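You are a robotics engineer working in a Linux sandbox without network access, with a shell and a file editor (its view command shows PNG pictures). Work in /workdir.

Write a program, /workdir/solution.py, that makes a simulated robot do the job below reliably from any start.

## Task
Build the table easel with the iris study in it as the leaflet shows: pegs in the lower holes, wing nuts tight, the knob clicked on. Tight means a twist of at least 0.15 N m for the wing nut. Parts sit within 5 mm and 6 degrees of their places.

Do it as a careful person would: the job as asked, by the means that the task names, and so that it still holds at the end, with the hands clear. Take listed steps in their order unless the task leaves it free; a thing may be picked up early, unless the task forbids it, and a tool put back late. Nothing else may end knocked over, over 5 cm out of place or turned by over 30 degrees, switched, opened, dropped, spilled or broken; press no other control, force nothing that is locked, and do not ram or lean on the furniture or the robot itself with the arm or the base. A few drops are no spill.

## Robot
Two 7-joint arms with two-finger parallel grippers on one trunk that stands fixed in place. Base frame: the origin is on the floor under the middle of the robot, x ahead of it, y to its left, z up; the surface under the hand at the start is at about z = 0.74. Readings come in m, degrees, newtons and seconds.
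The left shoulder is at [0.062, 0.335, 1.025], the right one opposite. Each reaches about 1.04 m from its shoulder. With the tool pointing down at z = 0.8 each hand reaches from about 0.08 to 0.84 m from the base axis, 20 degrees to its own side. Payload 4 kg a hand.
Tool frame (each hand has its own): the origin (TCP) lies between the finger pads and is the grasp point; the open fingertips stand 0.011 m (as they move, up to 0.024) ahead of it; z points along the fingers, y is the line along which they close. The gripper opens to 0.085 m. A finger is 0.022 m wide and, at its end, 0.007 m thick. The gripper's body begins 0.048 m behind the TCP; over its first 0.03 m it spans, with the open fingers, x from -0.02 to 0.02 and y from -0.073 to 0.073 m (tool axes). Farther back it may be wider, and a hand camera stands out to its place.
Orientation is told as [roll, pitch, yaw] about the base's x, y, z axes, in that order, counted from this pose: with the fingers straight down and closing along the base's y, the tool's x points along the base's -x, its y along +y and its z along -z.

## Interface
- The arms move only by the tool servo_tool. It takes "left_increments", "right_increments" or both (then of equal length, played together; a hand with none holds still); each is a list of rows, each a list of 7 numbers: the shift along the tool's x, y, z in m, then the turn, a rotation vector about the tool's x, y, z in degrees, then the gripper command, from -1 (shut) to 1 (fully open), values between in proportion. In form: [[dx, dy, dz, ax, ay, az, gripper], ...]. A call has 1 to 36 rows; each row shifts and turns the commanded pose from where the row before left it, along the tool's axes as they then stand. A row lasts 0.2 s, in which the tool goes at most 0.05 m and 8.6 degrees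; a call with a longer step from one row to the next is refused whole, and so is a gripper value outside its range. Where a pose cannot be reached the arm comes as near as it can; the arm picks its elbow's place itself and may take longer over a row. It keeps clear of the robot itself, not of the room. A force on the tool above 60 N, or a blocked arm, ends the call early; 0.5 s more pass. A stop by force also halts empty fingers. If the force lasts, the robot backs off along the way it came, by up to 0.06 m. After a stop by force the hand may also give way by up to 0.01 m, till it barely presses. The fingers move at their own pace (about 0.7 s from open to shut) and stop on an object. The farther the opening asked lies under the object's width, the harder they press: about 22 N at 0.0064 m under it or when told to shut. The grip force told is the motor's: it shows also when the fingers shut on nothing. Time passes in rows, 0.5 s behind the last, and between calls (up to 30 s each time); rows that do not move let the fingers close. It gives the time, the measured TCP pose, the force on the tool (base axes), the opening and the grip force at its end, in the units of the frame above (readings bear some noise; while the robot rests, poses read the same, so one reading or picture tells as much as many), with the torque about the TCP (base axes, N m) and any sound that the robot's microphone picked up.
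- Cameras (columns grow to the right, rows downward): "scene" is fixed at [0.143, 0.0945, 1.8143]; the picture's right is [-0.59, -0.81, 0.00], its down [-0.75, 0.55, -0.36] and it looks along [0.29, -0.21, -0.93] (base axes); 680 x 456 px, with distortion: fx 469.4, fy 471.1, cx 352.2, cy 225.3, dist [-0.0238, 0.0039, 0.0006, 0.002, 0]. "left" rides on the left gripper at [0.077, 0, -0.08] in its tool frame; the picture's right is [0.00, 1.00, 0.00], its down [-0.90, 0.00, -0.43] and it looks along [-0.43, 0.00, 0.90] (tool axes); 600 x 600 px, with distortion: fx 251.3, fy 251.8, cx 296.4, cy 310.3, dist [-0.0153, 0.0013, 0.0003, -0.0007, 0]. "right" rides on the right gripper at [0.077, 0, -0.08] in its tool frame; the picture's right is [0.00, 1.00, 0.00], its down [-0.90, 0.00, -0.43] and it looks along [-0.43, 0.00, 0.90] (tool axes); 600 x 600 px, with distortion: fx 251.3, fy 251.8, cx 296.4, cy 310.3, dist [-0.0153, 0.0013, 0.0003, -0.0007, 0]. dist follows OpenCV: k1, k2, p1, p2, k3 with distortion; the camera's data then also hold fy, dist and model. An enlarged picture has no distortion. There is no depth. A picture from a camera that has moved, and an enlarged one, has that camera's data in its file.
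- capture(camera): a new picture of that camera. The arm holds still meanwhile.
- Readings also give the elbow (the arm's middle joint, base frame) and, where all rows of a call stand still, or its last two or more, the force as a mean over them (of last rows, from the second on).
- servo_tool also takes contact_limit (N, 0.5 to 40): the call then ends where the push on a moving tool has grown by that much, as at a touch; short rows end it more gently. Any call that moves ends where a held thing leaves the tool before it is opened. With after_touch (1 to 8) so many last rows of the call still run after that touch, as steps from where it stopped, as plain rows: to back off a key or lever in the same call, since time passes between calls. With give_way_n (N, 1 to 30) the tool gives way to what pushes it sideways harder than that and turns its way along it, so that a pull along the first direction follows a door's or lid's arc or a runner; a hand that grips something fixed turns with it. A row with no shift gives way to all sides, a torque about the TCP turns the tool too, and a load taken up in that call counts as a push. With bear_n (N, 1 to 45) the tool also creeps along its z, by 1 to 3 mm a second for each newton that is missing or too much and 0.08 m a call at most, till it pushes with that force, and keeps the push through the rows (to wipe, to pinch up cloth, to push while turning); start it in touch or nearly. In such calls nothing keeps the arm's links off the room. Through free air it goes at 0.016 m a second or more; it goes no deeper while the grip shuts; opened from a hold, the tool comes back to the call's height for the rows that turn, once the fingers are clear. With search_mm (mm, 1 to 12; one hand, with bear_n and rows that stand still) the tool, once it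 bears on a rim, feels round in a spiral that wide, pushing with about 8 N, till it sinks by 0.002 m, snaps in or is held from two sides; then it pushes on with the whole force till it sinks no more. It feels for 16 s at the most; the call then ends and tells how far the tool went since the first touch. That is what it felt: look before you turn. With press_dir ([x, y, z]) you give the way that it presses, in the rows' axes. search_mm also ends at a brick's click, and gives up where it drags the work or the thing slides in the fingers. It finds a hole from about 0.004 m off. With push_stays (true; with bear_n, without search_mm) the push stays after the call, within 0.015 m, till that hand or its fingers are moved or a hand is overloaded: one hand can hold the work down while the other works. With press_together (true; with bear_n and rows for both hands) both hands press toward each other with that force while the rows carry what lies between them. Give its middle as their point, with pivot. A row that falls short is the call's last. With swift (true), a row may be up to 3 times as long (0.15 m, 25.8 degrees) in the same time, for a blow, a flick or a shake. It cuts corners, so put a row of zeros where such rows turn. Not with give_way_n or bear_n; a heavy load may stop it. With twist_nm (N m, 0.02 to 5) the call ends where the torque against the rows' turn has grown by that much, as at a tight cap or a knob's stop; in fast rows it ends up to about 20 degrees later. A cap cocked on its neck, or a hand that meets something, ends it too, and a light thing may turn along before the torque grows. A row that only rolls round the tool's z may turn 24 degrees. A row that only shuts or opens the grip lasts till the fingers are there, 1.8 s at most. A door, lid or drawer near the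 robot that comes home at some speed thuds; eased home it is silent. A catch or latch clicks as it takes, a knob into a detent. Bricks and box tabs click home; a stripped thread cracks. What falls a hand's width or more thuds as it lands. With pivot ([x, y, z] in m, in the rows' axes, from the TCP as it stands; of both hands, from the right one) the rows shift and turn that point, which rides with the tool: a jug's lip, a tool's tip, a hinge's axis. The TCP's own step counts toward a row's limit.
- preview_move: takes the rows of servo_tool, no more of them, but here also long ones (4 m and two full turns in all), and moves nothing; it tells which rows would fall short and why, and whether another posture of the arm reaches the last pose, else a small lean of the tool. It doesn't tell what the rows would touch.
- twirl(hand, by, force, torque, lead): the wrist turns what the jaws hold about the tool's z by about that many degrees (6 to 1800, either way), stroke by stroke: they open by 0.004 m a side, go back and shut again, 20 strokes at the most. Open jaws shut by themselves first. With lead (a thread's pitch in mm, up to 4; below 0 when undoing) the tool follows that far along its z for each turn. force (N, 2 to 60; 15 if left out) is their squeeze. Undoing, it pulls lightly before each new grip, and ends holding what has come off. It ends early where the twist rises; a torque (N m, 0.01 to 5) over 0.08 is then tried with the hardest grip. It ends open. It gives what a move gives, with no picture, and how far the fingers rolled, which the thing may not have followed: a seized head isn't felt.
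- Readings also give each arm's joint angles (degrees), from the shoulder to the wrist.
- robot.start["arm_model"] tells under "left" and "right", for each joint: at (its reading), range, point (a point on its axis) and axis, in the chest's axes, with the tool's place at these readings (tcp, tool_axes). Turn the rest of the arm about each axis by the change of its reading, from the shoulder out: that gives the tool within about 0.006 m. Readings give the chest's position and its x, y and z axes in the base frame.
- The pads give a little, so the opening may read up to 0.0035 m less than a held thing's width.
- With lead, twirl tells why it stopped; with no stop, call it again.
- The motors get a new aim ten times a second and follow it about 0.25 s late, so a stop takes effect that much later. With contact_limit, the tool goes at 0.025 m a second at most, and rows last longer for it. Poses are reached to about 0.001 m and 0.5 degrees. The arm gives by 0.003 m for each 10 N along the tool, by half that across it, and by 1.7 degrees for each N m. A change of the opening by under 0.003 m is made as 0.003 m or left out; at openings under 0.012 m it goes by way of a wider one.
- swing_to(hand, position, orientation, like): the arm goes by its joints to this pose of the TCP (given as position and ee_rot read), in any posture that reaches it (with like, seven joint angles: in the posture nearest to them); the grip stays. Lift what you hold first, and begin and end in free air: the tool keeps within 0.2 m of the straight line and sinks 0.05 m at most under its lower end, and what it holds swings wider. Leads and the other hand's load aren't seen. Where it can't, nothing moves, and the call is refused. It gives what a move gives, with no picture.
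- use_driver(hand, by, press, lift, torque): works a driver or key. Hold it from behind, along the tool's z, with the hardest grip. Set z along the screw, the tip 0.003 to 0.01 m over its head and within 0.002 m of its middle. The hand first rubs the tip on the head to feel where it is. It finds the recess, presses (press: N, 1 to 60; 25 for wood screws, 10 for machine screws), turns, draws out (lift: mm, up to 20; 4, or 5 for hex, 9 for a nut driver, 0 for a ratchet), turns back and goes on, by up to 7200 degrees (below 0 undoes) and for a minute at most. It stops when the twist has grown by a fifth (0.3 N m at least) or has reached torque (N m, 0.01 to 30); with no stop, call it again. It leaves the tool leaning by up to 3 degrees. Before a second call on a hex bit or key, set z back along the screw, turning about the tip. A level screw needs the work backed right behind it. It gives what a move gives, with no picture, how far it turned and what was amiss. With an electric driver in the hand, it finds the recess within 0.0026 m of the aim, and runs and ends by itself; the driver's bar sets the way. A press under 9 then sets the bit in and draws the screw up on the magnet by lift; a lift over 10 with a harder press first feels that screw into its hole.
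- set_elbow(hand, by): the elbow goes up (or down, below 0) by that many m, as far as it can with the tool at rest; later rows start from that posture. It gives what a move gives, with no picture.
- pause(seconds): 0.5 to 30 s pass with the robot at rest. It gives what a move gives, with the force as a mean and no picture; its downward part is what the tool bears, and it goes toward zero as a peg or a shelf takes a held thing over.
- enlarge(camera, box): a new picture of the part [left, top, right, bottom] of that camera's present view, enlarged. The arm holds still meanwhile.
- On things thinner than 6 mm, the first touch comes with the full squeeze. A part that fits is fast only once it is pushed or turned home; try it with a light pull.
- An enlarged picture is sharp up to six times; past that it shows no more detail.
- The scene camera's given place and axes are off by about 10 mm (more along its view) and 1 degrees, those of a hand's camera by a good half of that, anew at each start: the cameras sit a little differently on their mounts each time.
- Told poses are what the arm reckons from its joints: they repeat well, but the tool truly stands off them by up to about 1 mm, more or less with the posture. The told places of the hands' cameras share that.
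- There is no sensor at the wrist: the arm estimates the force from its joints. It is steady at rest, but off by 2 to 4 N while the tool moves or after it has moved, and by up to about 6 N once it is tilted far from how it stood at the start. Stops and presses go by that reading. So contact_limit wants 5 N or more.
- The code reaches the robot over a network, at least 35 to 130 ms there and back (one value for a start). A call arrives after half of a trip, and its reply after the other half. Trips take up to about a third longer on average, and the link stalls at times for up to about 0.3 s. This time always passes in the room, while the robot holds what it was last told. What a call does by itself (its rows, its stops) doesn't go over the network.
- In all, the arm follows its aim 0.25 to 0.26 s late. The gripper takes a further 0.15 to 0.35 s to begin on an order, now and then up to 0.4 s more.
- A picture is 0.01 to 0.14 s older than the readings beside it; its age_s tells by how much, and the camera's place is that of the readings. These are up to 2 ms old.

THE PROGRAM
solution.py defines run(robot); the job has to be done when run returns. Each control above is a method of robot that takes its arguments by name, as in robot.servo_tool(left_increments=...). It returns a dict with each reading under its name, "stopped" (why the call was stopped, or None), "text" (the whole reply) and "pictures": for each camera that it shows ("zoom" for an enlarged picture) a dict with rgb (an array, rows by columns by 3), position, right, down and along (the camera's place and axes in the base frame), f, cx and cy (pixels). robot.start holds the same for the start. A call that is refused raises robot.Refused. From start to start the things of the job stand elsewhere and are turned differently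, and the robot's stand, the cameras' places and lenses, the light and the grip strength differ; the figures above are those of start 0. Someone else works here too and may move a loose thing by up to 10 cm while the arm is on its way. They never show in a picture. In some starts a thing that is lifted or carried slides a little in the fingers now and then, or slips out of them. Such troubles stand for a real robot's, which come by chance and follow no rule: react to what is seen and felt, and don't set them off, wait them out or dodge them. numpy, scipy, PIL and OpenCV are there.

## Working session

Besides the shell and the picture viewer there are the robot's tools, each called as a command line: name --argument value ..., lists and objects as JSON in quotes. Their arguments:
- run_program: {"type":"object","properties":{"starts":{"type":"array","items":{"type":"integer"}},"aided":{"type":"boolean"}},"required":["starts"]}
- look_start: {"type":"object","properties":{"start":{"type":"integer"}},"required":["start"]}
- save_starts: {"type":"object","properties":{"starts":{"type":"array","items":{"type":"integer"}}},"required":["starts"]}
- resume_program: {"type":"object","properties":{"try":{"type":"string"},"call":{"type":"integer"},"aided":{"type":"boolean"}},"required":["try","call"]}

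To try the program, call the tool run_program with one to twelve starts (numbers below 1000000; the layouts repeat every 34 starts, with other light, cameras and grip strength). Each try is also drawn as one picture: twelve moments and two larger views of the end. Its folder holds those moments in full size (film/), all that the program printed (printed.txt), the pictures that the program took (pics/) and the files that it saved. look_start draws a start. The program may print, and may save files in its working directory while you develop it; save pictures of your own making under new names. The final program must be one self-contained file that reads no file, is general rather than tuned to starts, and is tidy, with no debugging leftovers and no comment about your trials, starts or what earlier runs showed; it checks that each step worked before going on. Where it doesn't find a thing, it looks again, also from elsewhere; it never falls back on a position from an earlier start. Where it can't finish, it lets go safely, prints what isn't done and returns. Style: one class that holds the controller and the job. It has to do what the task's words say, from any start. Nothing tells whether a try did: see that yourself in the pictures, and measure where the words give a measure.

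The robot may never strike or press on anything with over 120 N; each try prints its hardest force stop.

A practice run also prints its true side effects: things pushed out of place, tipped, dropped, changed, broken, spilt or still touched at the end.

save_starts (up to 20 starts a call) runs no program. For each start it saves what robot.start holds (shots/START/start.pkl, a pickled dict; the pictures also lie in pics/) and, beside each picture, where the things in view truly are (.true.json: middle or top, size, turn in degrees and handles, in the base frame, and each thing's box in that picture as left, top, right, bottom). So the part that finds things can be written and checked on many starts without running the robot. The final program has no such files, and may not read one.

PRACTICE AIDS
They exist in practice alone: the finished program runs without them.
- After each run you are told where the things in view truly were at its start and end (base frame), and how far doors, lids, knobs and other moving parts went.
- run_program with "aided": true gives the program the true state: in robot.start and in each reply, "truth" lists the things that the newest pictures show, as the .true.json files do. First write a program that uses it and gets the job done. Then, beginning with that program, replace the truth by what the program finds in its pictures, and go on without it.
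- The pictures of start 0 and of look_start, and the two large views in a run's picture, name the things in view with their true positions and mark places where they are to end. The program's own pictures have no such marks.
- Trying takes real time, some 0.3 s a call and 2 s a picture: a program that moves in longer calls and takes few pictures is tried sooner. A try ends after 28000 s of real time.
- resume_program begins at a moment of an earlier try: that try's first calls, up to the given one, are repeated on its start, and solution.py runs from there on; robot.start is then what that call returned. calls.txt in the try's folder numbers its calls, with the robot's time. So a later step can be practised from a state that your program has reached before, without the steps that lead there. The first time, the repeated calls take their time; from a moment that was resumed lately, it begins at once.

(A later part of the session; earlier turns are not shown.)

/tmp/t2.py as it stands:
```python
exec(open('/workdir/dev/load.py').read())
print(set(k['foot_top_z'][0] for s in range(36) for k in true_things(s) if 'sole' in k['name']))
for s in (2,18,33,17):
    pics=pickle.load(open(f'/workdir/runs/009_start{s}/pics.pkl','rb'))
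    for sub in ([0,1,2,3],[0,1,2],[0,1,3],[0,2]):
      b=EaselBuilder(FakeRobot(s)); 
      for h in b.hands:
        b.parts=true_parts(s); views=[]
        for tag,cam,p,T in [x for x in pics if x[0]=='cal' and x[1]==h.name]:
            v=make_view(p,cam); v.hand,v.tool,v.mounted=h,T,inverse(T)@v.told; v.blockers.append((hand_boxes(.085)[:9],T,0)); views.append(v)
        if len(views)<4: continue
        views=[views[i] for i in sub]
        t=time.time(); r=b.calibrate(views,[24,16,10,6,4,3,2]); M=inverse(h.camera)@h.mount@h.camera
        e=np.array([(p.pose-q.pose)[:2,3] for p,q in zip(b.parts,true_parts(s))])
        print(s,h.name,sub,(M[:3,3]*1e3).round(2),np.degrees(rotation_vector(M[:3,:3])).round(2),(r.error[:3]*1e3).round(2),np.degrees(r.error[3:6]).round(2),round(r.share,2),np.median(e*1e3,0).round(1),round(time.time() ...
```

```bash
cd /workdir; cat src/r_survey.py dev/aid.py dev/lab.py
```

```text
    # ------------------------------------------------------------ surveying the room

    def resting_place(self, hand):
        """A pose and posture beside the trunk in which the arm hides little of the table from the scene camera."""
        side, choices = np.sign(hand.arm.shoulder[1]), []
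        watched = apply(inverse(self.scene.pose), plane_grid(self.middle, 0.45, 0.03))
        for angle in (15, 40, 65, 90):
            place = hand.arm.shoulder + apply(turn('z', side * angle), (0.33, 0, 0.09))
            poses = np.array([pose_from_reading(place, (0, 0, side * (angle + yaw))) for yaw in (-30, 10, 50, 90)])
            joints = postures(hand.arm, poses)
            cost = strain(hand.arm, joints) + np.abs(np.nan_to_num(joints) - self.joints(hand)).max(2) / 300
            for i, k in zip(*np.unravel_index(np.argsort(cost, None)[:4], cost.shape)):
                if np.isfinite(cost[i, k]):
                    mask = silhouette(self.scene, as_blockers(self.arm_boxes(hand, joints[i, k]), 0.0))
                    hides = np.nanmean(look_up(self.scene, mask, watched))
                    choices.append(Record(pose=poses[i], joints=joints[i, k],
                                          cost=cost[i, k] + 12 * hides + abs(angle - 30) / 150))
        return min(choices, key=lambda choice: choice.cost)

    def park(self, hand):
        if apart(self.tool(hand), hand.rest.pose)[0] > 0.02:
            self.travel(hand, hand.rest.pose, hand.rest.joints)

    def read_room(self, view):
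        """Finds the table's edges and the leaflet in a view; tells whether they showed well."""
        corner, lengths = table_corner(view, self.middle, np.arange(-60, 91))
        spots = plane_grid(self.middle, 0.7, 0.01).reshape(-1, 3)
        local = apply(inverse(corner), spots)
        yaws = heading(corner[:3, 0]) - 90 + np.arange(-36, 37, 2.0)
        board, score = best_places(view, tone_map(view, 'paper') / 0.25, board_outline(),
                                   spots[(local[:, 0] > 0.25) & (local[:, 1] < -0.1)], yaws, 1)[0]
        depth = apply(inverse(corner), board[:3, 3])[0] + 0.19
        self.table = Record(pose=corner, depth=depth)
        self.fixtures['leaflet'] = np.concatenate([placed(block(440, (-8, 30), (-10, 310))[None], board @ BOARD_LEAN)[0],
                                                   placed(block(440, (60, 260), (0, 100))[None], board)[0]])
        self.fixtures['wall'] = placed(block((0, 500), 3000, (-700, 1500))[None], corner @ shift(depth))[0]
        self.seen_room=(corner,lengths,board,score)
        return lengths[0] > 0.25 and lengths[1] > 0.1 and score > 0.5

    def stuff(self, view, tone, without=None):
        """The map of a view that shows where there is such stuff, with the things that are known blanked out."""
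        known = [part for part in self.parts if part is not without and part.pose is not None]
        key = (tone, *(id(part) for part in known))
        if key not in view.maps:
            covered = [(part.sort.form.solids, part.pose, -0.001) for part in known]
            covered += as_blockers(self.fixtures['leaflet'], -0.005) + as_blockers(self.fixtures.get('rack', ()), -0.002)
            view.maps[key] = foreground(view, tone, covered, self.height)
        return view.maps[key]

    def guesses(self, view, name, any_way):
        """Yields the poses in which the outline of a kind of part shows on the table in a view."""
        sort = KINDS[name]
        stuff, points = self.stuff(view, sort.tone), plane_grid(self.middle, 0.75, 0.003)
        for rest in sort.rests if any_way else sort.rests[:1]:
            rest = moved(rest, RACK_FLOOR * UP) if name == 'study' and rest[2, 2] > 0.9 else rest
            outline = outline_of(sort, rest)
            tops = apply(inverse(view.pose), points + outline.points[:, :2, 2].max() * UP)
            spots = points[ndimage.binary_dilation(look_up(view, stuff, tops) > 0.4, iterations=4)]
            spots = spots[self.within(spots) > 0]
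            pace = np.clip(np.degrees(0.007 / np.ptp(outline.points[..., :2], axis=(0, 1)).max()), 2, 15)
            yaws = np.arange(0, 360 if sort.small else 180, pace)
            for place, score in best_places(view, stuff, outline, spots, yaws, 6) if len(spots) else ():
                if score > 0.35:
                    yield place @ rest
                    yield flipped(sort, place @ rest)

    def rated(self, name, pose, views, sag=0.0, without=None):
        """A part fitted to the views from this pose on, with a mark up to 1 for how well it shows in the best two."""
        sort = KINDS[name]
        guess = Record(name=name, sort=sort, pose=pose)
        spread = (3, 3, sag, 0, 0, min(0.4 / np.ptp(sort.form.bounds, axis=1).max(), 12))
        result = self.adjust(views, [([guess], shift(*apply(pose, sort.form.middle)), spread)], 0.005, without=without)
        guess.pose, marks = result.poses[id(guess)], []
        outline = outline_of(sort, guess.pose)
        for view, (count, share) in zip(views, result.support):
            contrast, sight = stands_out(view, self.stuff(view, sort.tone, without), outline)
            if count > 8 and sight > 0.45:
                marks.append(0.6 * share + 0.4 * contrast - 0.3 * max(0.8 - sight, 0))
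        guess.mark, guess.sighted = float(np.mean(sorted(marks)[-2:] or [0])), bool(marks)
        sight = apply(guess.pose, sort.form.middle) - views[0].pose[:3, 3]
        guess.pose = moved(guess.pose, sight * (pose[2, 3] - guess.pose[2, 3]) / sight[2])
        return guess

    def is_reversed(self, part, views):
        """Whether the views show a lying part the other way round than it is thought to be."""
        if part.name == 'study':
            return sum(painted(view, part.pose) for view in views) < -0.1
        other, matched = flipped(part.sort, part.pose), []
        if part.sort.small or min(apart(part.pose @ alike, other)[1] for alike in part.sort.alike) < 20:
            return False
        for pose in (part.pose, other):
            guess = Record(sort=part.sort, pose=pose)
            result = self.adjust(views, [([guess], pose, (0.01, 0, 0, 0, 0, 0))], 0.0, without=part)
            matched.append(result.count * (result.share - 0.3))
        return matched[1] > matched[0] + 2

    def missing(self):
        return [part for part in self.parts if part.pose is None]

    def detect(self, view, views, least, any_way=False, sag=0.0):
        """Looks in a view for the parts that are missing, the large ones first, and takes those that the views bear out."""
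        for small in (False, True):
            names = {part.name for part in self.missing() if part.sort.small == small}
            found = [self.rated(name, pose, [view], sag) for name in sorted(names) for pose in self.guesses(view, name, any_way)]
            found = [self.rated(guess.name, guess.pose, views, sag) for guess in found if guess.mark > least - 0.12]
            for guess in sorted(found, key=lambda guess: -guess.mark):
                part = next((part for part in self.missing() if part.name == guess.name), None)
                taken = np.concatenate([placed(each.sort.form.hull, each.pose)[0] for each in self.parts
                                        if each.pose is not None] + [self.fixtures['leaflet']])
                if part and guess.mark > least and clearance(placed(guess.sort.form.hull, guess.pose), taken)[0] > -0.003:
                    part.pose, part.mark = guess.pose, guess.mark
                    if self.is_reversed(part, views):
                        part.pose = flipped(part.sort, part.pose)
                    if part.name == 'study' and 'rack' not in self.fixtures:
                        self.fixtures['rack'] = placed(RACK[None], part.pose)[0]

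# ---- dev aids
import json,pickle,time,os
TRUE_NAMES={'weighted easel sole':'sole','easel foot':'foot','easel upright':'upright','ledge peg':'peg','picture ledge':'ledge','top rail':'rail','easel mast':'mast','iris study':'study','picture clamp':'clamp','brush trough':'trough','wing nut':'nut','mast knob':'knob'}
def true_things(s):
    t={}
    for c in ('scene','left','right'):
        for k in json.load(open(f'/workdir/shots/{s}/pics/000_{c}.true.json'))['things']:
            t[(k['name'],tuple(k['centre']))]=k
    return list(t.values())
def true_pose(k):
    n=TRUE_NAMES[k['name']]; R=turn('z',k['yaw'])
    if k['tilt']>45: R=R@(turn('y',-90) if n=='mast' else turn('x',-90 if n=='upright' else 90))
    T=R.copy(); T[:3,3]=np.array(k['centre'])-R[:3,:3]@KINDS[n].form.middle
    T[2,3]+=.74+.006*(n=='study')-apply(T,corners(KINDS[n].form.bounds))[:,2].min()
    return n,T
def true_parts(s):
    return [Record(name=n,sort=KINDS[n],pose=T,step=None) for n,T in map(true_pose,true_things(s))]
class FakeRobot:
    class Refused(Exception): pass
    def __init__(s,n): s.start=pickle.load(open(f'/workdir/shots/{n}/start.pkl','rb'))
def tdesc(T):
    return f"({T[0,3]:.3f},{T[1,3]:.3f},{T[2,3]:.3f}) tilt {np.degrees(np.arccos(np.clip(-T[2,2],-1,1))):.0f} dir {heading(T[:3,2]):.0f} camup {T[2,0]:.1f}"
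def draw_fit(view,items,result=None,label=''):
    im=view.image[:,:,::-1].copy()
    for form,T,oth in items:
        s=edge_samples(view,form,T,oth,gap=5)
        if not len(s.uv): continue
        off,st=edge_matches(view,s,2); ok=((np.abs(off)<1.5)&(st>0)).any(1)
        for u,k in zip(s.uv,ok): cv2.circle(im,tuple(np.round(u*16).astype(int)),14,(0,255,0) if k else (255,0,255),-1,cv2.LINE_AA,4)
    cv2.putText(im,label,(4,im.shape[0]-6),0,.5,(0,255,255),1)
    return im
class _P(pickle.Pickler):
    def persistent_id(s,o):
        if type(o) is Record:
            for k,v in KINDS.items():
                if o is v: return ('kind',k)
                if o is v.form: return ('form',k)
            for i,v in enumerate(LEAFLET):
                if o is v: return ('step',i)
        if o is s.owner: return ('self',0)
class _U(pickle.Unpickler):
    def persistent_load(s,p): return {'kind':lambda k:KINDS[k],'form':lambda k:KINDS[k].form,'step':lambda i:LEAFLET[i],'self':lambda _:s.owner}[p[0]](p[1])
def dump_state(owner,f,extra=None):
    d={k:v for k,v in vars(owner).items() if k not in('robot','reply')}; d['reply']={k:v for k,v in owner.reply.items() if k not in('pictures','truth')}
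    for v in [d.get('scene')]+[h.lens for h in d['hands']]:
        if hasattr(v,'slopes'): del v.slopes
    with open(f,'wb') as o: p=_P(o); p.owner=owner; p.dump((d,extra))
def load_state(owner,f):
    with open(f,'rb') as o: u=_U(o); u.owner=owner; d,extra=u.load()
    vars(owner).update(d); return extra

class Lab(EaselBuilder):
    count=0; calls=0
    def __init__(s,robot,n=0):
        if 'arm_model' not in robot.start or len(robot.start.get('pictures',{}))<3:
            super().__init__(FakeRobot(n)); s.robot=robot; s.reply=robot.start
            print('resumed keys',[k for k in robot.start if not k.startswith(('left','right'))])
        else: super().__init__(robot)
    def call(s,control,**a):
        s.calls+=1; return super().call(control,**a)
    def log(s,*a):
        np.set_printoptions(suppress=True,linewidth=200)
        print(f"[{s.reply['time']:.0f}]",*[np.round(x,2) if isinstance(x,(np.ndarray,float)) else x for x in a])
    def sketch(s,views,sights,others,result):
        for v in views:
            s.count+=1
            cv2.imwrite(f'fit{s.count:03d}.png',draw_fit(v,[(f,T,others(p,v)) for p,vv,_,f,T in sights if vv is v],label=f't={s.reply["time"]:.0f} n={result.count} {result.share:.2f}'))
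    def adjust(s,views,groups,reach,shown=None,cover=None):
        if s.dumping: dump_state(s,f'adj{s.count+1:03d}.pkl',(views,groups,reach,shown,cover))
        return super().adjust(views,groups,reach,shown,cover)
    dumping=True; last=None
    def travel(s,h,pose,joints):
        s.last=(h,pose,joints); super().travel(h,pose,joints)
    def setup0(s):
        s.parts=true_parts(0)
        s.table=Record(pose=shift(.235,.235,.74),depth=.7)
        s.fixtures['leaflet']=placed(block((720,900),(-540,-70),(740,1040))[None],np.eye(4))[0]
        s.fixtures['wall']=placed(block((935,1200),3000,(0,2000))[None],np.eye(4))[0]
        st=[p for p in s.parts if p.name=='study'][0]
        s.fixtures['stand']=placed(block(72,52,(-6,13))[None],st.pose)[0]
        s.site=s.parts[0].pose.copy(); s.parts[0].step=LEAFLET[0]; s.built[0]=s.parts[0]
    def save(s,m=None):
        if m: m=Record(**{**vars(m),'hand':int(m.hand is s.hands[1]),'sym':s.sym,'step':[i for i,x in enumerate(LEAFLET) if x is m.step][0]})
        pickle.dump(dict(parts=[(p.name,p.pose,None if p.step is None else [i for i,x in enumerate(LEAFLET) if x is p.step][0]) for p in s.parts],site=s.site,
            hands=[(h.aim,h.opening,None if h.load is None else [i for i,p in enumerate(s.parts) if p is h.load][0],h.hold,h.mount,getattr(h,'width',0),h.camera,h.lens) for h in s.hands],scene=s.scene,m=m,new=[(h.doubt,h.pictures) for h in s.hands],fixtures=s.fixtures,table=s.table),open(f'state{s.calls}.pkl','wb')); s.log('saved',s.calls)
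    def restore(s,f):
        import glob; d=pickle.load(open(glob.glob(f'/workdir/runs/{f[0]:03d}_*/state{f[1]}.pkl')[0],'rb')); s.calls=f[1]
        s.parts=[Record(name=n,sort=KINDS[n],pose=T,step=None if i is None else LEAFLET[i]) for n,T,i in d['parts']]
        s.built={i:p for p,(_,_,i) in zip(s.parts,d['parts']) if i is not None}
        s.site,s.fixtures,s.table,s.m=d['site'],d['fixtures'],d['table'],d['m']
        if s.m: s.m.hand=s.hands[s.m.hand]; s.sym=s.m.sym; s.m.step=LEAFLET[s.m.step]
        for h,x in zip(s.hands,d['hands']):
            h.aim,h.opening,i,h.hold,h.mount,h.width,h.camera,h.lens=x; h.load=None if i is None else s.parts[i]
            if 'new' in d: h.doubt,h.pictures=d['new'][h is s.hands[1]]
            else: h.mount=inverse(h.camera)@h.mount@h.camera
    def state(s,h,tag=''):
        r=s.reply; extra=r['text'].split('\n')
        s.log(tag,'pos',s.tool(h)[:3,3]*1e3,'F',s.reading(h,'force'),'T',s.reading(h,'wrist_torque'),'open',float(s.reading(h,'opening'))*1e3,float(s.reading(h,'gripper_force')),[l.replace("the commanded pose now lies on the row's line, as far along as the tool got",'').replace('the force on the tool changed by as much as was asked','touch')[:330] for l in extra if not l.startswith(('left_','right_','chest','time','left joints','right joints'))])
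    def truth(s,*names):
        r=s.call('capture',camera='scene')
        for k in r.get('truth',[]):
            if TRUE_NAMES.get(k['name']) in names: s.log('  true',{a:b for a,b in k.items() if a not in('box','size')})
    def pick(s,part,m):
        h=m.hand; s.park(s.other(h)); h.opening=WIDE_OPEN
        if clearance(placed(hand_boxes(WIDE_OPEN),moved(part.pose@m.tool,LIFT*UP)),s.obstacles(part))[0]<.02: h.opening=min(m.width+FINGER_ROOM,WIDE_OPEN)
        s.travel(h,moved(part.pose@m.tool,LIFT*UP),m.pick)
        v=s.picture(h,apply(part.pose,corners(part.sort.form.bounds)),25)
        r=s.adjust([v],[([part],shift(*apply(part.pose,part.sort.form.middle)),(5,5,.3,0,0,4))],.005)
        s.log('look',part.name,r.numbers*1e3,r.count,r.share); part.pose=r.poses[id(part)]
        T=part.pose@m.tool; h.opening=min(m.width+FINGER_ROOM,WIDE_OPEN)
        s.follow(h,straight(h.aim,moved(T,.05*UP))+straight(moved(T,.05*UP),moved(T,.025*UP),.008))
        st=s.go(h,T,.005,contact_limit=8)
        s.set_jaws(h,0); s.state(h,'grip')
        h.load,h.width,h.hold=part,m.width,inverse(s.tool(h))@part.pose; h.hold[1,3]=inverse(m.tool)[1,3]
        s.follow(h,straight(h.aim,moved(h.aim,.01*UP),.005)+straight(moved(h.aim,.01*UP),moved(h.aim,LIFT*UP),.02)); s.state(h,'lifted')
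    def let_go(s,h,exit):
        part=h.load; part.pose=s.tool(h)@h.hold; h.load=None
        s.set_jaws(h,h.width+FINGER_ROOM); s.go(h,moved(h.aim,exit),.015)
    def lay(s,m):
        h=m.hand; T=m.goal@inverse(h.hold)
        s.travel(h,moved(T,LIFT*UP),m.place); s.go(h,moved(T,.008*UP),.02); s.go(h,T,.004,contact_limit=6); s.state(h,'laid')
        s.let_go(h,m.exit)
    def target(s,step):
        goals=[s.built[n].pose@inverse(LEAFLET[n].seat) for n,_ in step.mates]
        if len(goals)==1: return goals[0]
        pts=[apply(g,p) for g,(_,p) in zip(goals,step.mates)]
        T=turn('z',heading(pts[1]-pts[0])); T[:3,3]=np.mean(pts,0)-T[:3,:3]@np.mean([p for _,p in step.mates],0)
        return T
    PLAY={'foot':(.35,.35,.05,0,0,.5),'upright':(.5,.5,.1,.4,.4,1.5),'peg':(1,1,1,0,0,0),'trough':(.7,.7,.2,0,0,.4),'ledge':(1,1,.5,.7,.4,.5),'rail':(1.5,1.5,.2,.3,.2,.6),
          'nut':(1,1,.5,0,0,5),'mast':(.5,.5,.1,.3,.3,2),'study':(3,.6,.5,1,.3,.6),'clamp':(1.5,1.5,1,1,1,1.5),'knob':(1.5,1.5,1,0,0,0)}
    cover=None
    def level(s,keep=.5):
        flat=frame(turn('z',heading(s.site[:3,0]))[:3,:3],(*s.site[:2,3],s.height))
        for n,p in s.built.items():
            rel=inverse(s.site)@p.pose; nom=LEAFLET[n].seat
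            rel=min(rel@p.sort.alike,key=lambda T:apart(T,nom)[1])
            p.pose=flat@(between(nom,rel,keep) if p.name!='nut' else rel)
        s.site=flat; s.cover=None
    def measure(s,h,step,reach=.003,shake=.15):
        part=h.load; tool=s.tool(h); part.pose=tool@h.hold
        pts=np.concatenate([apply(s.site,p+corners(block(60,60,60))) for _,p in step.mates]+[apply(part.pose,corners(part.sort.form.bounds))]*(step.name not in('upright','mast','study')))
        v=s.picture(h,pts); tool=v.tool; part.pose=tool@h.hold
        groups=[([part],tool,(1.5,.4,1.5,.4,2,.4)),(list(s.built.values()),s.site,(1.5,1.5,.8,.15,.15,.6))]
        groups+=[([p],p.pose@shift(0,0,.02*(p.name in('upright','mast'))),s.PLAY[p.name]) for p in s.built.values() if p.name!='sole']
        if s.cover is not None: groups=[(a,b,np.array(c)*shake) for a,b,c in groups]
        t=time.process_time(); r=s.adjust([v],groups,reach,cover=s.cover); s.cover=r.cover
        for p in [part,*s.built.values()]: p.pose=r.poses[id(p)]
        s.site=s.built[0].pose; h.hold=inverse(tool)@part.pose
        s.log('measure',part.name,r.numbers[:12]*1e3,[(p.name[:3],r.seen[id(p)][0],round(r.seen[id(p)][1],2)) for p in [part,*s.built.values()] if r.seen[id(p)][0]],'cpu',time.process_time()-t)
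        s.log('   mates',[np.round(apply(inverse(part.pose@inverse(s.sym)@inverse(step.seat))@s.built[n].pose@inverse(LEAFLET[n].seat),p)/MM-p/MM,2).tolist() for n,p in step.mates])
    def hover(s,m,part):
        h,step=m.hand,m.step; s.sym=rigid(inverse(s.site@step.seat)@m.goal)
        T=m.goal@inverse(h.hold)
        s.travel(h,moved(T,s.site[:3,:3]@step.leads[-1]),m.place)
        if len(step.leads)>1: s.go(h,moved(T,s.site[:3,:3]@step.leads[0]),.01)
        s.level(); s.measure(h,step); a=s.at(h,step,1)
        if step.name in('rail',):
            sx=np.sign((s.tool(h)[:3,0]@s.site[:3,0]))
            for off in ((-sx*140,-60,0),(0,60,0)): s.go(h,moved(a,s.site[:3,:3]@np.array(off)*MM),.03); s.measure(h,step)
            a=s.at(h,step,1)
        s.go(h,a)
    def at(s,h,step,share,extra=0):
        return s.target(step)@shift(*(step.leads[0]*share-unit(step.leads[0])*extra))@step.seat@s.sym@inverse(h.hold)
    def left(s,h,step):
        return (inverse(s.target(step)@step.seat@s.sym)@s.tool(h)@h.hold)[:3,3]*1e3
    def seated(s,n,m):
        p=m.hand.load; s.let_go(m.hand,m.exit); p.step=LEAFLET[n]; s.built[n]=p
    def choose(s,n):
        step=LEAFLET[n]
        return min([p for p in s.parts if p.name==step.name and p.step is None],key=lambda p:np.linalg.norm((p.pose-s.site@step.seat)[:3,3]))
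    def fetch(s,n):
        p=s.choose(n)
        for i in range(3):
            m=s.next_move(p,LEAFLET[n]); s.log(p.name,m.hand.name,'seat' if m.step else 'stage',m.cost,m.width,m.tool[:3,3]*1e3,tdesc(p.pose@m.tool),'|',tdesc(m.goal@m.tool))
            s.pick(p,m)
            if m.step: break
            s.lay(m)
        s.hover(m,p); return m
    def clear(s,p,n):
        fixed=s.obstacles(p); ev=np.arange(len(grasps_of(p.sort).cost))
        later=np.concatenate([fixed]+[placed(KINDS[x.name].form.hull,s.site@x.seat)[0] for x in LEAFLET[:n]])
        m=s.staging(p,LEAFLET[n],[s.all_options(h,p.sort,p.pose,ev,fixed) for h in s.hands],fixed,later)
        s.log('clear',p.name,m.hand.name,m.cost,m.width,tdesc(p.pose@m.tool),'|',tdesc(m.goal@m.tool))
        s.pick(p,m); s.lay(m)
    def calib0(s):
        for h in s.hands:
            s.park(s.other(h)); views=[]; poses=[]
            for slants in ((0,),(0,20),(40,)):
                w=s.viewpoint([h],np.array([.48,-.08,.75]),.31,poses,slants)
                s.travel(h,w.pose,w.joints); poses.append(w.pose)
                views.append(s.picture(h,on_plane(Record(**{**vars(h.lens),'pose':w.pose@h.camera}),[[120,50],[480,410]],.74),0))
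            r=s.calibrate(views,[24,16,10,6,4,3,2]); s.log('calib',h.name,r.numbers[:6]*1e3,r.error[:6]*1e3,r.share)
    def insert(s,m,limit=6,extra=.001,tries=10,done=1.5,play=.5):
        h,step=m.hand,m.step; out=s.site[:3,:3]@unit(step.leads[0]); L=np.linalg.norm(step.leads[0])
        side=np.array([s.site[:3,0],np.cross(out,s.site[:3,0])])
        grid=np.stack(np.meshgrid(*[np.arange(-2.5,2.51,.1)]*2,indexing='ij'),-1)
        belief=(1+(grid**2).sum(2)/.5**2/3)**-2.5
        errs=[]
        for k in range(tries):
            s.measure(h,step)
            chance=ndimage.gaussian_filter(ndimage.uniform_filter(belief,int(20*play)|1),2.5)
            d=grid.reshape(-1,2)[chance.argmax()]
            seat=s.at(h,step,0); gap=(s.tool(h)-seat)[:3,3]@out; aim=moved(seat,d@side*MM)
            s.log('  off',s.left(h,step),'d',d)
            for i in range(1 if k else 2):
                s.follow(h,[moved(aim,out*(gap+.005))]*2+[moved(aim,out*(gap+.002)),moved(aim,out*(gap-.001))])
                errs.append(side@(s.tool(h)-aim)[:3,3])
            s.follow(h,[moved(aim,out*(gap+.003))]*2)
            st=s.go(h,moved(aim,-out*extra),.005,contact_limit=limit); s.state(h,'pushed')
            gap=(s.tool(h)-seat)[:3,3]@out; at=side@(s.tool(h)-seat)[:3,3]/MM; s.log('  left',at,gap*1e3,np.array(errs[-3:]).ravel()*1e3)
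            if gap*1e3<done: return True
            belief*=1-.85/(1+np.exp((np.abs(grid-at).max(2)-play)/.1))
            s.go(h,moved(h.aim,.005*out))
        return False
    def after(s,h,n):
        p=s.built[n]; v=s.picture(h)
        r=s.adjust([v],[([p],p.pose,(1,1,1,1,1,1)),(list(s.built.values()),s.site,(2,2,.4,0,0,1))],.003)
        for q in s.built.values(): q.pose=r.poses[id(q)]
        s.site=s.built[0].pose
        d=inverse(s.site@LEAFLET[n].seat)@p.pose
        s.log('after',p.name,d[:3,3]*1e3,np.degrees(rotation_vector(d[:3,:3])),r.seen[id(p)])
    def exact(s,h,T,n=3):
        for i in range(n):
            s.go(h,T,.004); e=s.tool(h)[:3,3]-T[:3,3]
            if np.linalg.norm(e[:2])<.00025: break
            h.aim=moved(h.aim,.7*e)
        s.log('exact',i,e*1e3)
    def search(s,m,mm=2,force=10,rows=3,down=-UP,**k):
        h=m.hand; t0=s.reply['time']
        st=s.follow(h,[h.aim]*rows,bear_n=force,search_mm=mm,press_dir=(h.aim[:3,:3].T@down).round(4).tolist(),**k)
        s.state(h,'search'); s.log('  left',s.left(h,m.step),'took',s.reply['time']-t0); return st
    def push(s,m,extra=.001,limit=6,pace=.004):
        h,step=m.hand,m.step
        st=s.go(h,s.at(h,step,0,extra),pace,contact_limit=limit); s.state(h,'pushed'); s.log('  left',s.left(h,step)); return st
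```

```bash
cd /workdir; cat dev/t1.py dev/t2.py dev/load.py; cat /tmp/f.py; ls runs | tail -30; df -h /workdir | tail -1; du -sh runs
```

```text
def run(robot):
    s=Lab(robot); s.restore((36,489)); s.dumping=False
    try: body(s)
    except Exception:
        dump_state(s,'crash.pkl',s.last); raise
def see(s,h,p,tag,yaw=5):
    v=s.picture(h,apply(p.pose,corners(block(70,70,(-20,30)))))
    r=s.adjust([v],[([p],p.pose,(.5,.5,1.5,1,1,yaw)),(list(s.built.values()),s.site,(1.5,1.5,.5,.1,.1,.5))],.003)
    for q in s.built.values(): q.pose=r.poses[id(q)]
    s.site=s.built[0].pose
    d=inverse(s.built[9].pose)@p.pose
    s.log(tag,d[:3,3]*1e3,'yaw',heading(p.pose[:3,0]),'tilt',np.degrees(np.arccos(p.pose[2,2])),r.seen[id(p)],'site',s.site[:3,3]*1e3,heading(s.site[:3,0]))
def roll(s,h,by,pace=24,**o):
    n=int(np.ceil(abs(by)/pace)); g=2*h.opening/WIDE_OPEN-1
    r=s.call('servo_tool',**{f'{h.name}_increments':[[0,0,0,0,0,by/n,g]]*n},**o)
    h.aim=h.aim@turn('z',by) if not r['stopped'] else s.tool(h)
    if by>0: s.state(h,f'roll {by} {heading(s.tool(h)[:3,0]):.0f}')
    return r['stopped']
def body(s):
    m=s.m; h=m.hand; p=h.load
    s.push(m,extra=.002); s.seated(15,m)
    s.set_jaws(h,0); T=h.aim.copy(); T[:3,3]=p.pose[:3,3]+UP*(.016+.0243+.004)
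    s.go(h,T,.02); s.go(h,moved(T,-.008*UP),.004,contact_limit=5); s.state(h,'touch')
    for i in range(14):
        st=s.follow(h,[moved(h.aim,-.0015*UP)]*3); s.state(h,'step'); s.truth('knob')
        if s.reading(h,'force')[2]>36: break
    print(s.reply['text'][-300:])
    s.go(h,moved(h.aim,.06*UP)); s.state(h,'back')
    s.truth('knob','clamp','mast')

def run(robot):
    s=Lab(robot); s.dumping=False
    s.middle=on_plane(s.scene,s.scene.centre,s.height)
    s.fixtures['unknown']=placed(block((250,1500),3000,(0,940))[None],np.eye(4))[0]
    for h in s.hands: h.rest=s.resting_place(h)
    for h in s.hands: s.park(h); s.log(h.name,tdesc(h.rest.pose),h.rest.joints,s.joints(h))
    views=[s.picture(None)]
    s.log(s.read_room(views[0]),s.seen_room[1],s.seen_room[3])
    s.fixtures['unknown']=placed(block((250,1500),3000,(0,880))[None],np.eye(4))[0]
    for y in (-.17,-.42,-.67):
        for x in (.22,):
            views.append(s.picture(None,apply(s.table.pose@shift(x,y),corners(block(480,420,(0,50))))))
    for h in s.hands:
        s.park(s.other(h)); poses=[]
        for slants in ((0,),(0,20),(40,)):
            w=s.viewpoint([h],s.middle,.33,poses,slants)
            s.travel(h,w.pose,w.joints); poses.append(w.pose)
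            views.append(s.picture(h,on_plane(Record(**{**vars(h.lens),'pose':w.pose@h.camera}),[[120,50],[480,410]],.74),0))
        views.append(s.picture(h))
    s.park(h)
    dump_state(s,'survey.pkl',views)
import sys,pickle,time,glob,json
sys.path.insert(0,'/workdir/dev')
_src=''.join(open(f).read() for f in sorted(glob.glob('/workdir/src/[a-z]_*.py')))
open('/tmp/all.py','w').write(_src)
exec(compile(_src,'/tmp/all.py','exec'))
exec(open('/workdir/dev/aid.py').read())
np.set_printoptions(precision=4,suppress=True,linewidth=160)
exec(open('/workdir/dev/load.py').read())
import sys
def label(g,T):
    best=(9,0)
    for t in T:
        if t.name==g.name:
            d=np.linalg.norm(apply(t.pose,t.sort.form.middle)-apply(g.pose,g.sort.form.middle))
            a=min(apart(t.pose@k,g.pose)[1] for k in t.sort.alike) if g.name not in('knob','peg') else np.degrees(np.arccos(np.clip(t.pose[:3,2]@g.pose[:3,2],-1,1)))
            best=min(best,(d,a))
    return best
def show(s,T,tag,t):
    print('  ',tag,round(time.time()-t,1),' '.join(f"{p.name}:{p.mark:.2f}/{label(p,T)[0]*1e3:.1f}/{label(p,T)[1]:.0f}" for p in s.parts if p.pose is not None),'MISSING',[p.name for p in s.missing()])
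for n in map(int,sys.argv[1].split(',')):
    s=EaselBuilder(FakeRobot(n)); P=s.parts; views=load_state(s,f'/workdir/runs/039_start{n}/survey.pkl'); T=true_parts(n); s.parts=P
    for v in views: v.maps={}
    print(n); t=time.time()
    wide=views[0]; views=views[4:7]+views[8:11]+views[1:4]
    s.detect(views[0],views[:1],.7,sag=8); show(s,T,'first',t)
    r=s.calibrate(views,True); print('   calib',r.share,[ (np.round(h.mount[:3,3]*1e3,1)) for h in s.hands]); show(s,T,'calib',t)
    for p in s.parts: p.pose=None
    s.fixtures.pop('rack',None)
    for v in views: v.maps={}
    wide.pose=wide.told@s.scene_mount; s.read_room(wide)
    for least in (.75,.65):
        for v in views[::-1]: s.detect(v,views,least)
        show(s,T,least,t)
    r=s.calibrate(views,False); print('   calib',r.share,[ (np.round(h.mount[:3,3]*1e3,1)) for h in s.hands],r.error[:18]*1e3); show(s,T,'calib',t)
017_start0
018_start0
019_start0
020_start0
021_start0
022_start0
023_start0
024_start0
025_start0
026_start0
027_start0
028_start0
029_start0
030_start0
031_start0
032_start0
033_start0
034_start0
035_start0
036_start0
037_start0
038_start0
039_start0
039_start1
039_start13
039_start16
039_start17
039_start3
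039_start33
039_start6
/dev/vda        252G  2.7G   79G   4% /
976M	runs
```

```bash
cd /workdir; for r in 031 032 033; do echo == $r; cut -c1-260 runs/${r}_start0/printed.txt | tail -32; done; ls runs/038_start0 | head -30
```

```text
== 031
resumed keys ['stopped', 'text', 'time', 'chest position', 'chest axes', '2.39 times; it has an f, cx and cy of its own', 'pictures', 'arm_model']
[535] roll 180 152 pos [483.7 -55.5 968.3] F [1.2 0.1 0.4] T [ 0.04  0.07 -0.13] open 16.8 0.5 []
[540] back [-69.52  -0.94  18.03] yaw 3.25 tilt 0.51 (88, 0.8068181818181818) site [ 485.29 -126.31  740.55] -89.3
[544] roll 180 151 pos [484.4 -55.5 969.3] F [-1.5  0.6  0.8] T [-0.01 -0.23 -0.02] open 17.2 0.5 []
[549] back [-69.22  -1.19  17.08] yaw 3.8 tilt 0.76 (88, 0.7727272727272727) site [ 485.58 -126.54  740.77] -89.23
[555] roll 180 151 pos [484.4 -55.6 969.2] F [-0.2  0.7  1.3] T [-0.03 -0.01 -0.11] open 17.2 0.4 []
[560] back [-69.17  -1.39  16.3 ] yaw 3.46 tilt 0.34 (88, 0.7613636363636364) site [ 485.58 -126.58  740.76] -89.16
[565] roll 180 151 pos [483.4 -56.  968.7] F [0.4 1.4 0.9] T [-0.14  0.01  0.07] open 17.6 0.5 []
[570] back [-68.97  -1.47  15.8 ] yaw 3.88 tilt 0.4 (88, 0.8068181818181818) site [ 485.34 -126.73  740.72] -89.15
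[575] roll 180 152 pos [484.5 -55.  969.3] F [ 0.5  1.1 -0.2] T [-0.02  0.11 -0.01] open 17.6 0.3 []
[580] back [-68.96  -1.41  15.47] yaw 4.34 tilt 0.35 (89, 0.8089887640449438) site [ 485.55 -126.94  740.76] -89.13
[584] roll 180 152 pos [484.6 -54.9 969.2] F [0.1 1.4 0.5] T [-0.08 -0.07  0.  ] open 16.8 0.2 []
[589] back [-68.86  -1.26  15.09] yaw 3.22 tilt 0.36 (88, 0.8295454545454546) site [ 485.84 -126.88  740.73] -89.11
[594] roll 180 151 pos [484.9 -55.2 969.5] F [-1.1 -0.3  0.1] T [ 0.06 -0.15 -0.08] open 17.2 0.6 []
[598] back [-68.92  -1.18  14.71] yaw 3.37 tilt 0.12 (88, 0.8068181818181818) site [ 485.73 -126.97  740.8 ] -89.11
[603] roll 180 152 pos [483.9 -55.2 968.7] F [-0.5  0.3 -0.9] T [0.05 0.1  0.  ] open 17.2 0.3 []
[608] back [-68.79  -1.16  14.34] yaw 3.77 tilt 0.07 (90, 0.7777777777777778) site [ 485.68 -126.83  740.62] -89.18
[613] roll 180 152 pos [484.8 -54.8 968.6] F [-1.3  0.6  0.4] T [ 0.03 -0.23 -0.04] open 17.2 0.1 []
[617] back [-68.9   -1.06  13.99] yaw 3.84 tilt 0.04 (93, 0.7849462365591398) site [ 485.56 -126.98  740.84] -89.14
[622] roll 180 151 pos [484.7 -54.6 969.2] F [1.  0.9 1.2] T [-0.06  0.07 -0.03] open 17.6 0.6 []
[626] back [-68.83  -0.97  13.57] yaw 3.45 tilt 0.11 (88, 0.8181818181818182) site [ 485.59 -126.95  740.9 ] -89.17
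[630] roll 180 152 pos [484.8 -55.2 969.5] F [ 0.7  0.8 -0.2] T [-0.04  0.04 -0.09] open 17.6 0.9 []
[635] back [-68.79  -0.98  13.12] yaw 4.02 tilt 0.32 (91, 0.7692307692307693) site [ 485.52 -126.93  740.47] -89.17
[639] roll 180 152 pos [484.5 -55.1 969.1] F [ 1.7 -0.3  0.8] T [0.12 0.28 0.01] open 16.8 0.3 []
[644] back [-68.91  -0.98  12.7 ] yaw 2.87 tilt 0.15 (92, 0.75) site [ 485.68 -126.86  740.55] -89.17
[647] roll 180 -91 pos [484.1 -54.6 967.4] F [ 0.9  1.2 -0.6] T [-0.16  0.15  0.07] open 18.0 1.6 ['stopped in row 4 (left hand): the torque grew by the amount asked; the commanded pose is now the measured one']
[648] saved 402
== 032
resumed keys ['stopped', 'text', 'time', 'chest position', 'chest axes', 'truth', 'pictures', 'arm_model']
[647] -32.5 pos [484.4 -55.1 968.6] F [-0.8  0.3 -1.9] T [-0.07 -0.18 -0.06] open 17.2 0.3 []
[648] -36.5 pos [484.4 -55.3 968.6] F [-0.8  0.2 -1.6] T [-0.09 -0.14 -0.07] open 17.2 0.6 []
[650] -40.3 pos [484.4 -55.3 968.6] F [ 0.5 -0.5 -1. ] T [-0.02  0.04 -0.06] open 17.2 0.4 []
[651] -44.3 pos [484.2 -55.4 968.6] F [ 0.5  1.  -0.3] T [-0.19  0.   -0.06] open 17.2 0.9 []
[652] -48.3 pos [484.4 -55.2 968.5] F [-0.1  1.3 -0.3] T [-0.23 -0.08  0.02] open 17.2 0.8 []
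[654] -52.4 pos [484.4 -55.2 968.5] F [-0.7  1.4 -1. ] T [-0.18 -0.13  0.08] open 17.2 1.2 []
[656] -56.4 pos [484.3 -55.2 968.5] F [-1.   1.2 -0.1] T [-0.09 -0.18  0.15] open 17.6 1.2 []
[657] -60.3 pos [484.3 -55.2 968.5] F [ 0.2  1.1 -0.1] T [-0.12  0.03  0.1 ] open 17.6 1.3 []
[658] -64.6 pos [484.2 -55.1 968.5] F [-0.1  0.2  0.6] T [-0.06  0.02 -0.01] open 17.6 0.9 []
[660] -68.5 pos [484.2 -55.  968.5] F [-0.3 -0.1  0.2] T [ 0.07 -0.04 -0.03] open 18.0 1.1 []
[661] -72.4 pos [484.2 -55.  968.5] F [-0.1  1.3 -0.4] T [-0.11 -0.07  0.03] open 18.0 2.1 []
[663] -76.3 pos [484.3 -55.  968.5] F [ 0.2  2.3 -0.4] T [-0.24 -0.02  0.06] open 18.4 2.3 []
[664] -80.4 pos [484.3 -54.9 968.5] F [0.8 1.5 0.2] T [-0.15  0.04  0.06] open 18.4 2.7 []
[666] -84.1 pos [484.3 -54.9 968.5] F [ 1.7  1.2 -1. ] T [-0.12  0.13  0.07] open 18.8 2.7 []
[667] -88.3 pos [484.3 -54.8 968.4] F [ 1.7  1.5 -0.4] T [-0.12  0.14  0.1 ] open 19.2 3.6 []
[668] -92.0 pos [484.4 -54.8 968.4] F [ 0.9  2.3 -0.2] T [-0.26  0.09  0.16] open 19.2 4.3 []
[670] -96.0 pos [484.4 -54.8 968.4] F [ 1.   1.3 -1. ] T [-0.16  0.13  0.2 ] open 19.6 4.4 []
[671] -100.2 pos [484.1 -54.8 968.5] F [ 0.8  2.7 -0.8] T [-0.08 -0.06  0.24] open 20.0 5.3 []
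[673] -104.1 pos [484.3 -54.8 968.5] F [0.  1.9 0.8] T [-0.14 -0.06  0.27] open 20.4 5.4 []
[674] -108.0 pos [484.1 -54.8 968.5] F [0.4 2.4 0.2] T [-0.02 -0.06  0.33] open 20.4 6.2 []
[676] -112.8 pos [484.1 -55.7 968.6] F [ 0.5  0.  -1.1] T [0.01 0.08 0.05] open 19.2 0.5 ['stopped in row 4 (left hand): the held thing left the tool; the commanded pose is now the measured one']
[678] -116.3 pos [484.3 -55.4 968.6] F [ 0.6  0.5 -1. ] T [ 0.11 -0.01  0.07] open 19.6 3.4 []
[680] -120.8 pos [483.8 -56.4 968.3] F [ 0.6  0.5 -0.6] T [ 0.01  0.08 -0.01] open 26.8 0.4 ['stopped in row 4 (left hand): the held thing left the tool; the commanded pose is now the measured one']
[682] -123.6 pos [484.3 -56.  968.4] F [ 2.1  0.1 -0.5] T [0.12 0.11 0.5 ] open 18.4 21.1 []
[683] -127.7 pos [484.3 -56.1 968.5] F [ 1.5 -0.8 -0.6] T [0.18 0.05 0.56] open 18.0 20.3 []
[684] -132.6 pos [483.9 -56.4 968.3] F [ 1.8 -2.  -0.6] T [0.18 0.15 0.21] open 21.2 9.0 ['stopped in row 3 (left hand): the held thing left the tool; the commanded pose is now the measured one']
[684]   true {'name': 'weighted easel sole', 'centre': [0.486, -0.125, 0.754], 'yaw': -90.0, 'tilt': 0, 'foot_top_z': [0.74, 0.768]}
[684]   true {'name': 'wing nut', 'centre': [0.699, 0.079, 0.746], 'yaw': -160.0, 'tilt': 90, 'foot_top_z': [0.735, 0.757]}
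[684]   true {'name': 'wing nut', 'centre': [0.485, -0.054, 0.951], 'yaw': -93.0, 'tilt': 0, 'foot_top_z': [0.942, 0.96]}
== 033
resumed keys ['stopped', 'text', 'time', 'chest position', 'chest axes', 'pictures', 'arm_model']
[650] mast left seat 2.83 0.01 [ 16.74   0.   222.15] (0.583,0.137,0.769) tilt 30 dir -178 camup -0.5 | (0.486,-0.108,0.975) tilt 61 dir -89 camup 0.9
[657] look mast [-3.26  0.12  0.09  6.47] 198 0.91
[662] grip pos [580.5 137.3 768.8] F [ 0.4  2.  -0.1] T [-0.24  0.05  0.2 ] open 10.0 21.5 []
[664] lifted pos [579.5 137.1 838.6] F [ 1.1  0.1 -1.2] T [-0.01  0.13 -0.01] open 10.0 22.2 []
[671] measure mast [-0.22  0.21 -0.11 -0.2  -6.08  0.54  0.    0.08  0.1  -0.02 -0.   -3.73] [('mas', 167, 0.91), ('sol', 36, 0.0), ('rai', 64, 1.0)] cpu 0.19
[671]    mates [[4.08, -1.06, -195.81]]
[672] saved 414
[672] measure mast [-0.18  0.01  0.11 -0.1  -0.24  0.3  -1.35 -0.73 -0.05 -0.33 -0.3  -0.83] [('mas', 164, 0.85), ('sol', 40, 0.85), ('foo', 6, 0.5), ('rai', 62, 0.97)] cpu 0.19
[672]    mates [[-2.62, -2.19, -195.73]]
[672]   off [ -2.55  -2.05 195.59] d [0. 0.]
[686] pushed pos [ 485.8 -108.8  974.3] F [-2.3 -0.1 -1.2] T [-0.04 -0.34  0.32] open 10.0 22.2 []
[686]   left [ 0.64 -0.46] -0.73 [-0.06  0.15  0.14  0.14]
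[686] measure mast [-0.2   0.02 -0.03  1.61  0.83 -0.74 -0.2   0.28 -0.33 -0.16 -0.09  2.21] [('mas', 142, 0.65), ('foo', 11, 0.36), ('led', 23, 1.0), ('rai', 88, 0.95), ('tro', 35, 1.0)] cpu 0.2
[686]    mates [[-1.3, 0.69, 0.63]]
[686] saved 422
calls.txt
film
film.png
pics
printed.txt
solution.py
```

View /workdir/start0/pics/000_scene.png

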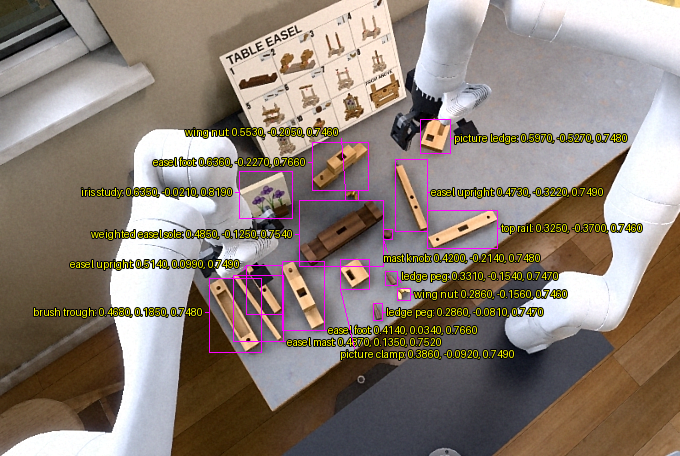

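```bash
cd /workdir; python3 -c "
import json
d=json.load(open('shots/0/pics/000_scene.true.json'))
print(d.keys())
for t in d['things']: print(t)
" | cut -c1-300; ls runs/039_start1 runs/039_start1/film; tail -30 runs/033_start0/calls.txt | cut -c1-200
```

```text
dict_keys(['time_s', 'things'])
{'name': 'weighted easel sole', 'centre': [0.485, -0.125, 0.754], 'size': [0.21, 0.05, 0.028], 'yaw': -90.0, 'tilt': 0, 'foot_top_z': [0.74, 0.768], 'box': [299, 200, 383, 266]}
{'name': 'easel foot', 'centre': [0.414, 0.034, 0.766], 'size': [0.03, 0.16, 0.052], 'yaw': 82.0, 'tilt': 0, 'foot_top_z': [0.74, 0.792], 'box': [282, 261, 324, 330]}
{'name': 'easel upright', 'centre': [0.514, 0.099, 0.749], 'size': [0.018, 0.018, 0.201], 'yaw': -90.0, 'tilt': 90, 'foot_top_z': [0.74, 0.758], 'box': [246, 265, 282, 314]}
{'name': 'ledge peg', 'centre': [0.286, -0.081, 0.747], 'size': [0.014, 0.014, 0.037], 'yaw': -109.0, 'tilt': 90, 'foot_top_z': [0.738, 0.755], 'box': [373, 303, 382, 320]}
{'name': 'easel foot', 'centre': [0.636, -0.227, 0.766], 'size': [0.03, 0.16, 0.052], 'yaw': -174.0, 'tilt': 0, 'foot_top_z': [0.74, 0.792], 'box': [312, 142, 368, 190]}
{'name': 'easel upright', 'centre': [0.473, -0.322, 0.749], 'size': [0.018, 0.018, 0.201], 'yaw': -108.0, 'tilt': 90, 'foot_top_z': [0.74, 0.758], 'box': [395, 159, 427, 231]}
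{'name': 'ledge peg', 'centre': [0.331, -0.154, 0.747], 'size': [0.014, 0.014, 0.037], 'yaw': -92.0, 'tilt': 90, 'foot_top_z': [0.738, 0.755], 'box': [385, 271, 397, 285]}
{'name': 'picture ledge', 'centre': [0.597, -0.527, 0.748], 'size': [0.19, 0.058, 0.016], 'yaw': -55.0, 'tilt': 0, 'foot_top_z': [0.74, 0.756], 'box': [420, 119, 450, 153]}
{'name': 'top rail', 'centre': [0.325, -0.37, 0.746], 'size': [0.176, 0.029, 0.012], 'yaw': 79.0, 'tilt': 0, 'foot_top_z': [0.74, 0.752], 'box': [427, 210, 497, 248]}
{'name': 'easel mast', 'centre': [0.487, 0.135, 0.752], 'size': [0.024, 0.01, 0.257], 'yaw': -178.0, 'tilt': 90, 'foot_top_z': [0.74, 0.764], 'box': [233, 275, 283, 341]}
{'name': 'iris study', 'centre': [0.635, -0.021, 0.819], 'size': [0.1, 0.012, 0.147], 'yaw': -99.0, 'tilt': 0, 'foot_top_z': [0.746, 0.893], 'box': [239, 171, 292, 218]}
{'name': 'picture clamp', 'centre': [0.386, -0.092, 0.749], 'size': [0.052, 0.047, 0.018], 'yaw': -3.0, 'tilt': 0, 'foot_top_z': [0.74, 0.758], 'box': [340, 259, 369, 289]}
{'name': 'brush trough', 'centre': [0.468, 0.185, 0.748], 'size': [0.176, 0.034, 0.016], 'yaw': 178.0, 'tilt': 0, 'foot_top_z': [0.74, 0.756], 'box': [209, 278, 261, 352]}
{'name': 'wing nut', 'centre': [0.553, -0.205, 0.746], 'size': [0.034, 0.013, 0.018], 'yaw': -150.0, 'tilt': 90, 'foot_top_z': [0.74, 0.753], 'box': [345, 190, 358, 200]}
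{'name': 'wing nut', 'centre': [0.286, -0.156, 0.746], 'size': [0.034, 0.013, 0.018], 'yaw': -89.0, 'tilt': 90, 'foot_top_z': [0.74, 0.753], 'box': [397, 288, 410, 300]}
{'name': 'mast knob', 'centre': [0.42, -0.214, 0.748], 'size': [0.022, 0.022, 0.016], 'yaw': -109.0, 'tilt': 0, 'foot_top_z': [0.74, 0.756], 'box': [383, 229, 392, 239]}
runs/039_start1:
calls.txt
film
film.png
pics
printed.txt
solution.py
survey.pkl

runs/039_start1/film:
00_0s.png
01_10s.png
02_10s.png
03_12s.png
04_17s.png
05_23s.png
06_23s.png
07_30s.png
08_37s.png
09_43s.png
10_43s.png
11_43s.png
393 634.7 s servo_tool
394 634.9 s enlarge
395 636.4 s servo_tool
396 639.4 s servo_tool
397 640.9 s servo_tool
398 643.8 s servo_tool
399 644.0 s enlarge
400 645.4 s servo_tool
401 647.1 s servo_tool
402 648.5 s servo_tool
403 650.0 s servo_tool
404 655.1 s swing_to
405 656.9 s servo_tool
406 657.0 s enlarge
407 658.7 s servo_tool
408 660.5 s servo_tool
409 661.9 s servo_tool
410 663.5 s servo_tool
411 669.1 s swing_to
412 670.9 s servo_tool
413 671.1 s enlarge
414 672.1 s servo_tool
415 672.2 s enlarge
416 673.9 s servo_tool
417 675.3 s servo_tool
418 676.3 s servo_tool
419 684.2 s servo_tool
420 685.6 s servo_tool
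421 685.7 s enlarge
422 686.0 s capture
```

```bash
cd /workdir; for r in 020 022 024 026 028 029 030 031 032; do echo "=== $r"; awk '/^def run\(robot\)/{f=1} f' runs/${r}_start0/solution.py | awk '/^def body/{g=1} g' | cut -c1-240; done
```

```text
=== 020
=== 022
=== 024
=== 026
def body(s):
    p=s.choose(10)
    def see(h,tag):
        p.pose=s.tool(h)@h.hold
        v=s.picture(h,apply(p.pose,corners(p.sort.form.bounds)),25); p.pose=v.tool@h.hold
        r=s.adjust([v],[([p],v.tool@shift(*apply(h.hold,[0,0,.009])),(1.5,.4,1.5,3,8,3))],.002)
        h.hold=inverse(v.tool)@r.poses[id(p)]
        s.log(tag,r.numbers*1e3,r.share,float(s.reading(h,'opening'))*1e3)
    for i in range(3):
        m=s.next_move(p,LEAFLET[10]); h=m.hand
        s.log(p.name,m.hand.name,'seat' if m.step else 'stage',m.cost,m.width,m.tool[:3,3]*1e3,tdesc(p.pose@m.tool),'|',tdesc(m.goal@m.tool))
        s.pick(p,m); see(h,'lifted')
        if m.step: break
        T=m.goal@inverse(h.hold); s.travel(h,moved(T,LIFT*UP),m.place); see(h,'turned')
        s.lay(m); s.truth('nut')
    s.hover(m,p); s.save(m)
=== 028
def body(s):
    m=s.fetch(10); s.save(m)
    h=m.hand
    s.measure(h,m.step); s.go(h,s.at(h,m.step,1)); s.log(s.left(h,m.step))
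    s.push(m,extra=.006); s.picture(h,apply(h.load.pose,corners(block(50,50,50))))
    s.save(m)
=== 029
def body(s):
    m=s.m; h=m.hand; p=h.load
    p.pose=s.tool(h)@h.hold; h.load=None; s.set_jaws(h,.044); p.step=LEAFLET[10]; s.built[10]=p
    see(s,h,p,'released')
    s.go(h,moved(h.aim,.05*UP),.015); see(s,h,p,'above')
    T=frame(turn('z',heading(p.pose[:3,0]))[:3,:3]@FINGERS_DOWN,p.pose[:3,3]); T[2,3]=s.site[2,3]+.2045+.0243
    Ts=np.array([moved(T@turn('z',a),.04*UP) for a in (0,180)]); Q=postures(h.arm,Ts)
    c=strain(h.arm,Q)+np.abs(np.nan_to_num(Q)-s.joints(h)).max(2)/150; i,k=np.unravel_index(c.argmin(),c.shape)
    s.travel(h,Ts[i],Q[i,k]); see(s,h,p,'top'); s.log(s.joints(h))
    T=Ts[i]; T[:3,3]=(*p.pose[:2,3],s.site[2,3]+.2045+.0243)
    s.go(h,T,.01,contact_limit=6); s.state(h,'down'); see(s,h,p,'down'); s.save(m)
    roll(s,h,-30); roll(s,h,30)
=== 030
def body(s):
    m=s.m; h=m.hand; p=s.built[10]
    roll(s,h,-180); see(s,h,p,'back')
    for i in range(2):
        r=s.call('twirl',hand=h.name,by=360,force=15,torque=.25,lead=1); s.state(h,'twirl'); s.log(s.joints(h)); print(r['text'][-700:])
        h.aim=s.tool(h); h.opening=float(s.reading(h,'opening'))
        see(s,h,p,'twirled',30)
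=== 031
def body(s):
    m=s.m; h=m.hand; p=s.built[10]
    roll(s,h,-180)
    for i in range(16):
        s.set_jaws(h,.017)
        st=roll(s,h,180,pace=20,twist_nm=.3)
        s.set_jaws(h,.044)
        if i==0: p.pose=p.pose@turn('z',32)
        if st: break
        roll(s,h,-180)
        see(s,h,p,'back',10); p.pose=p.pose@shift(0,0,-.0005)
    s.save(m)
=== 032
def body(s):
    m=s.m; h=m.hand; p=s.built[10]; h.aim=s.tool(h); h.opening=.017
    p.pose=p.pose@shift(0,0,.0005)
    for i in range(26):
        r=s.call('servo_tool',**{f'{h.name}_increments':[[0,0,0,0,0,4,2*.017/.085-1]]+[[0,0,0,0,0,0,2*.017/.085-1]]*3})
        s.state(h,f'{heading(s.tool(h)[:3,0]):.1f}')
    s.truth('nut','sole')
```

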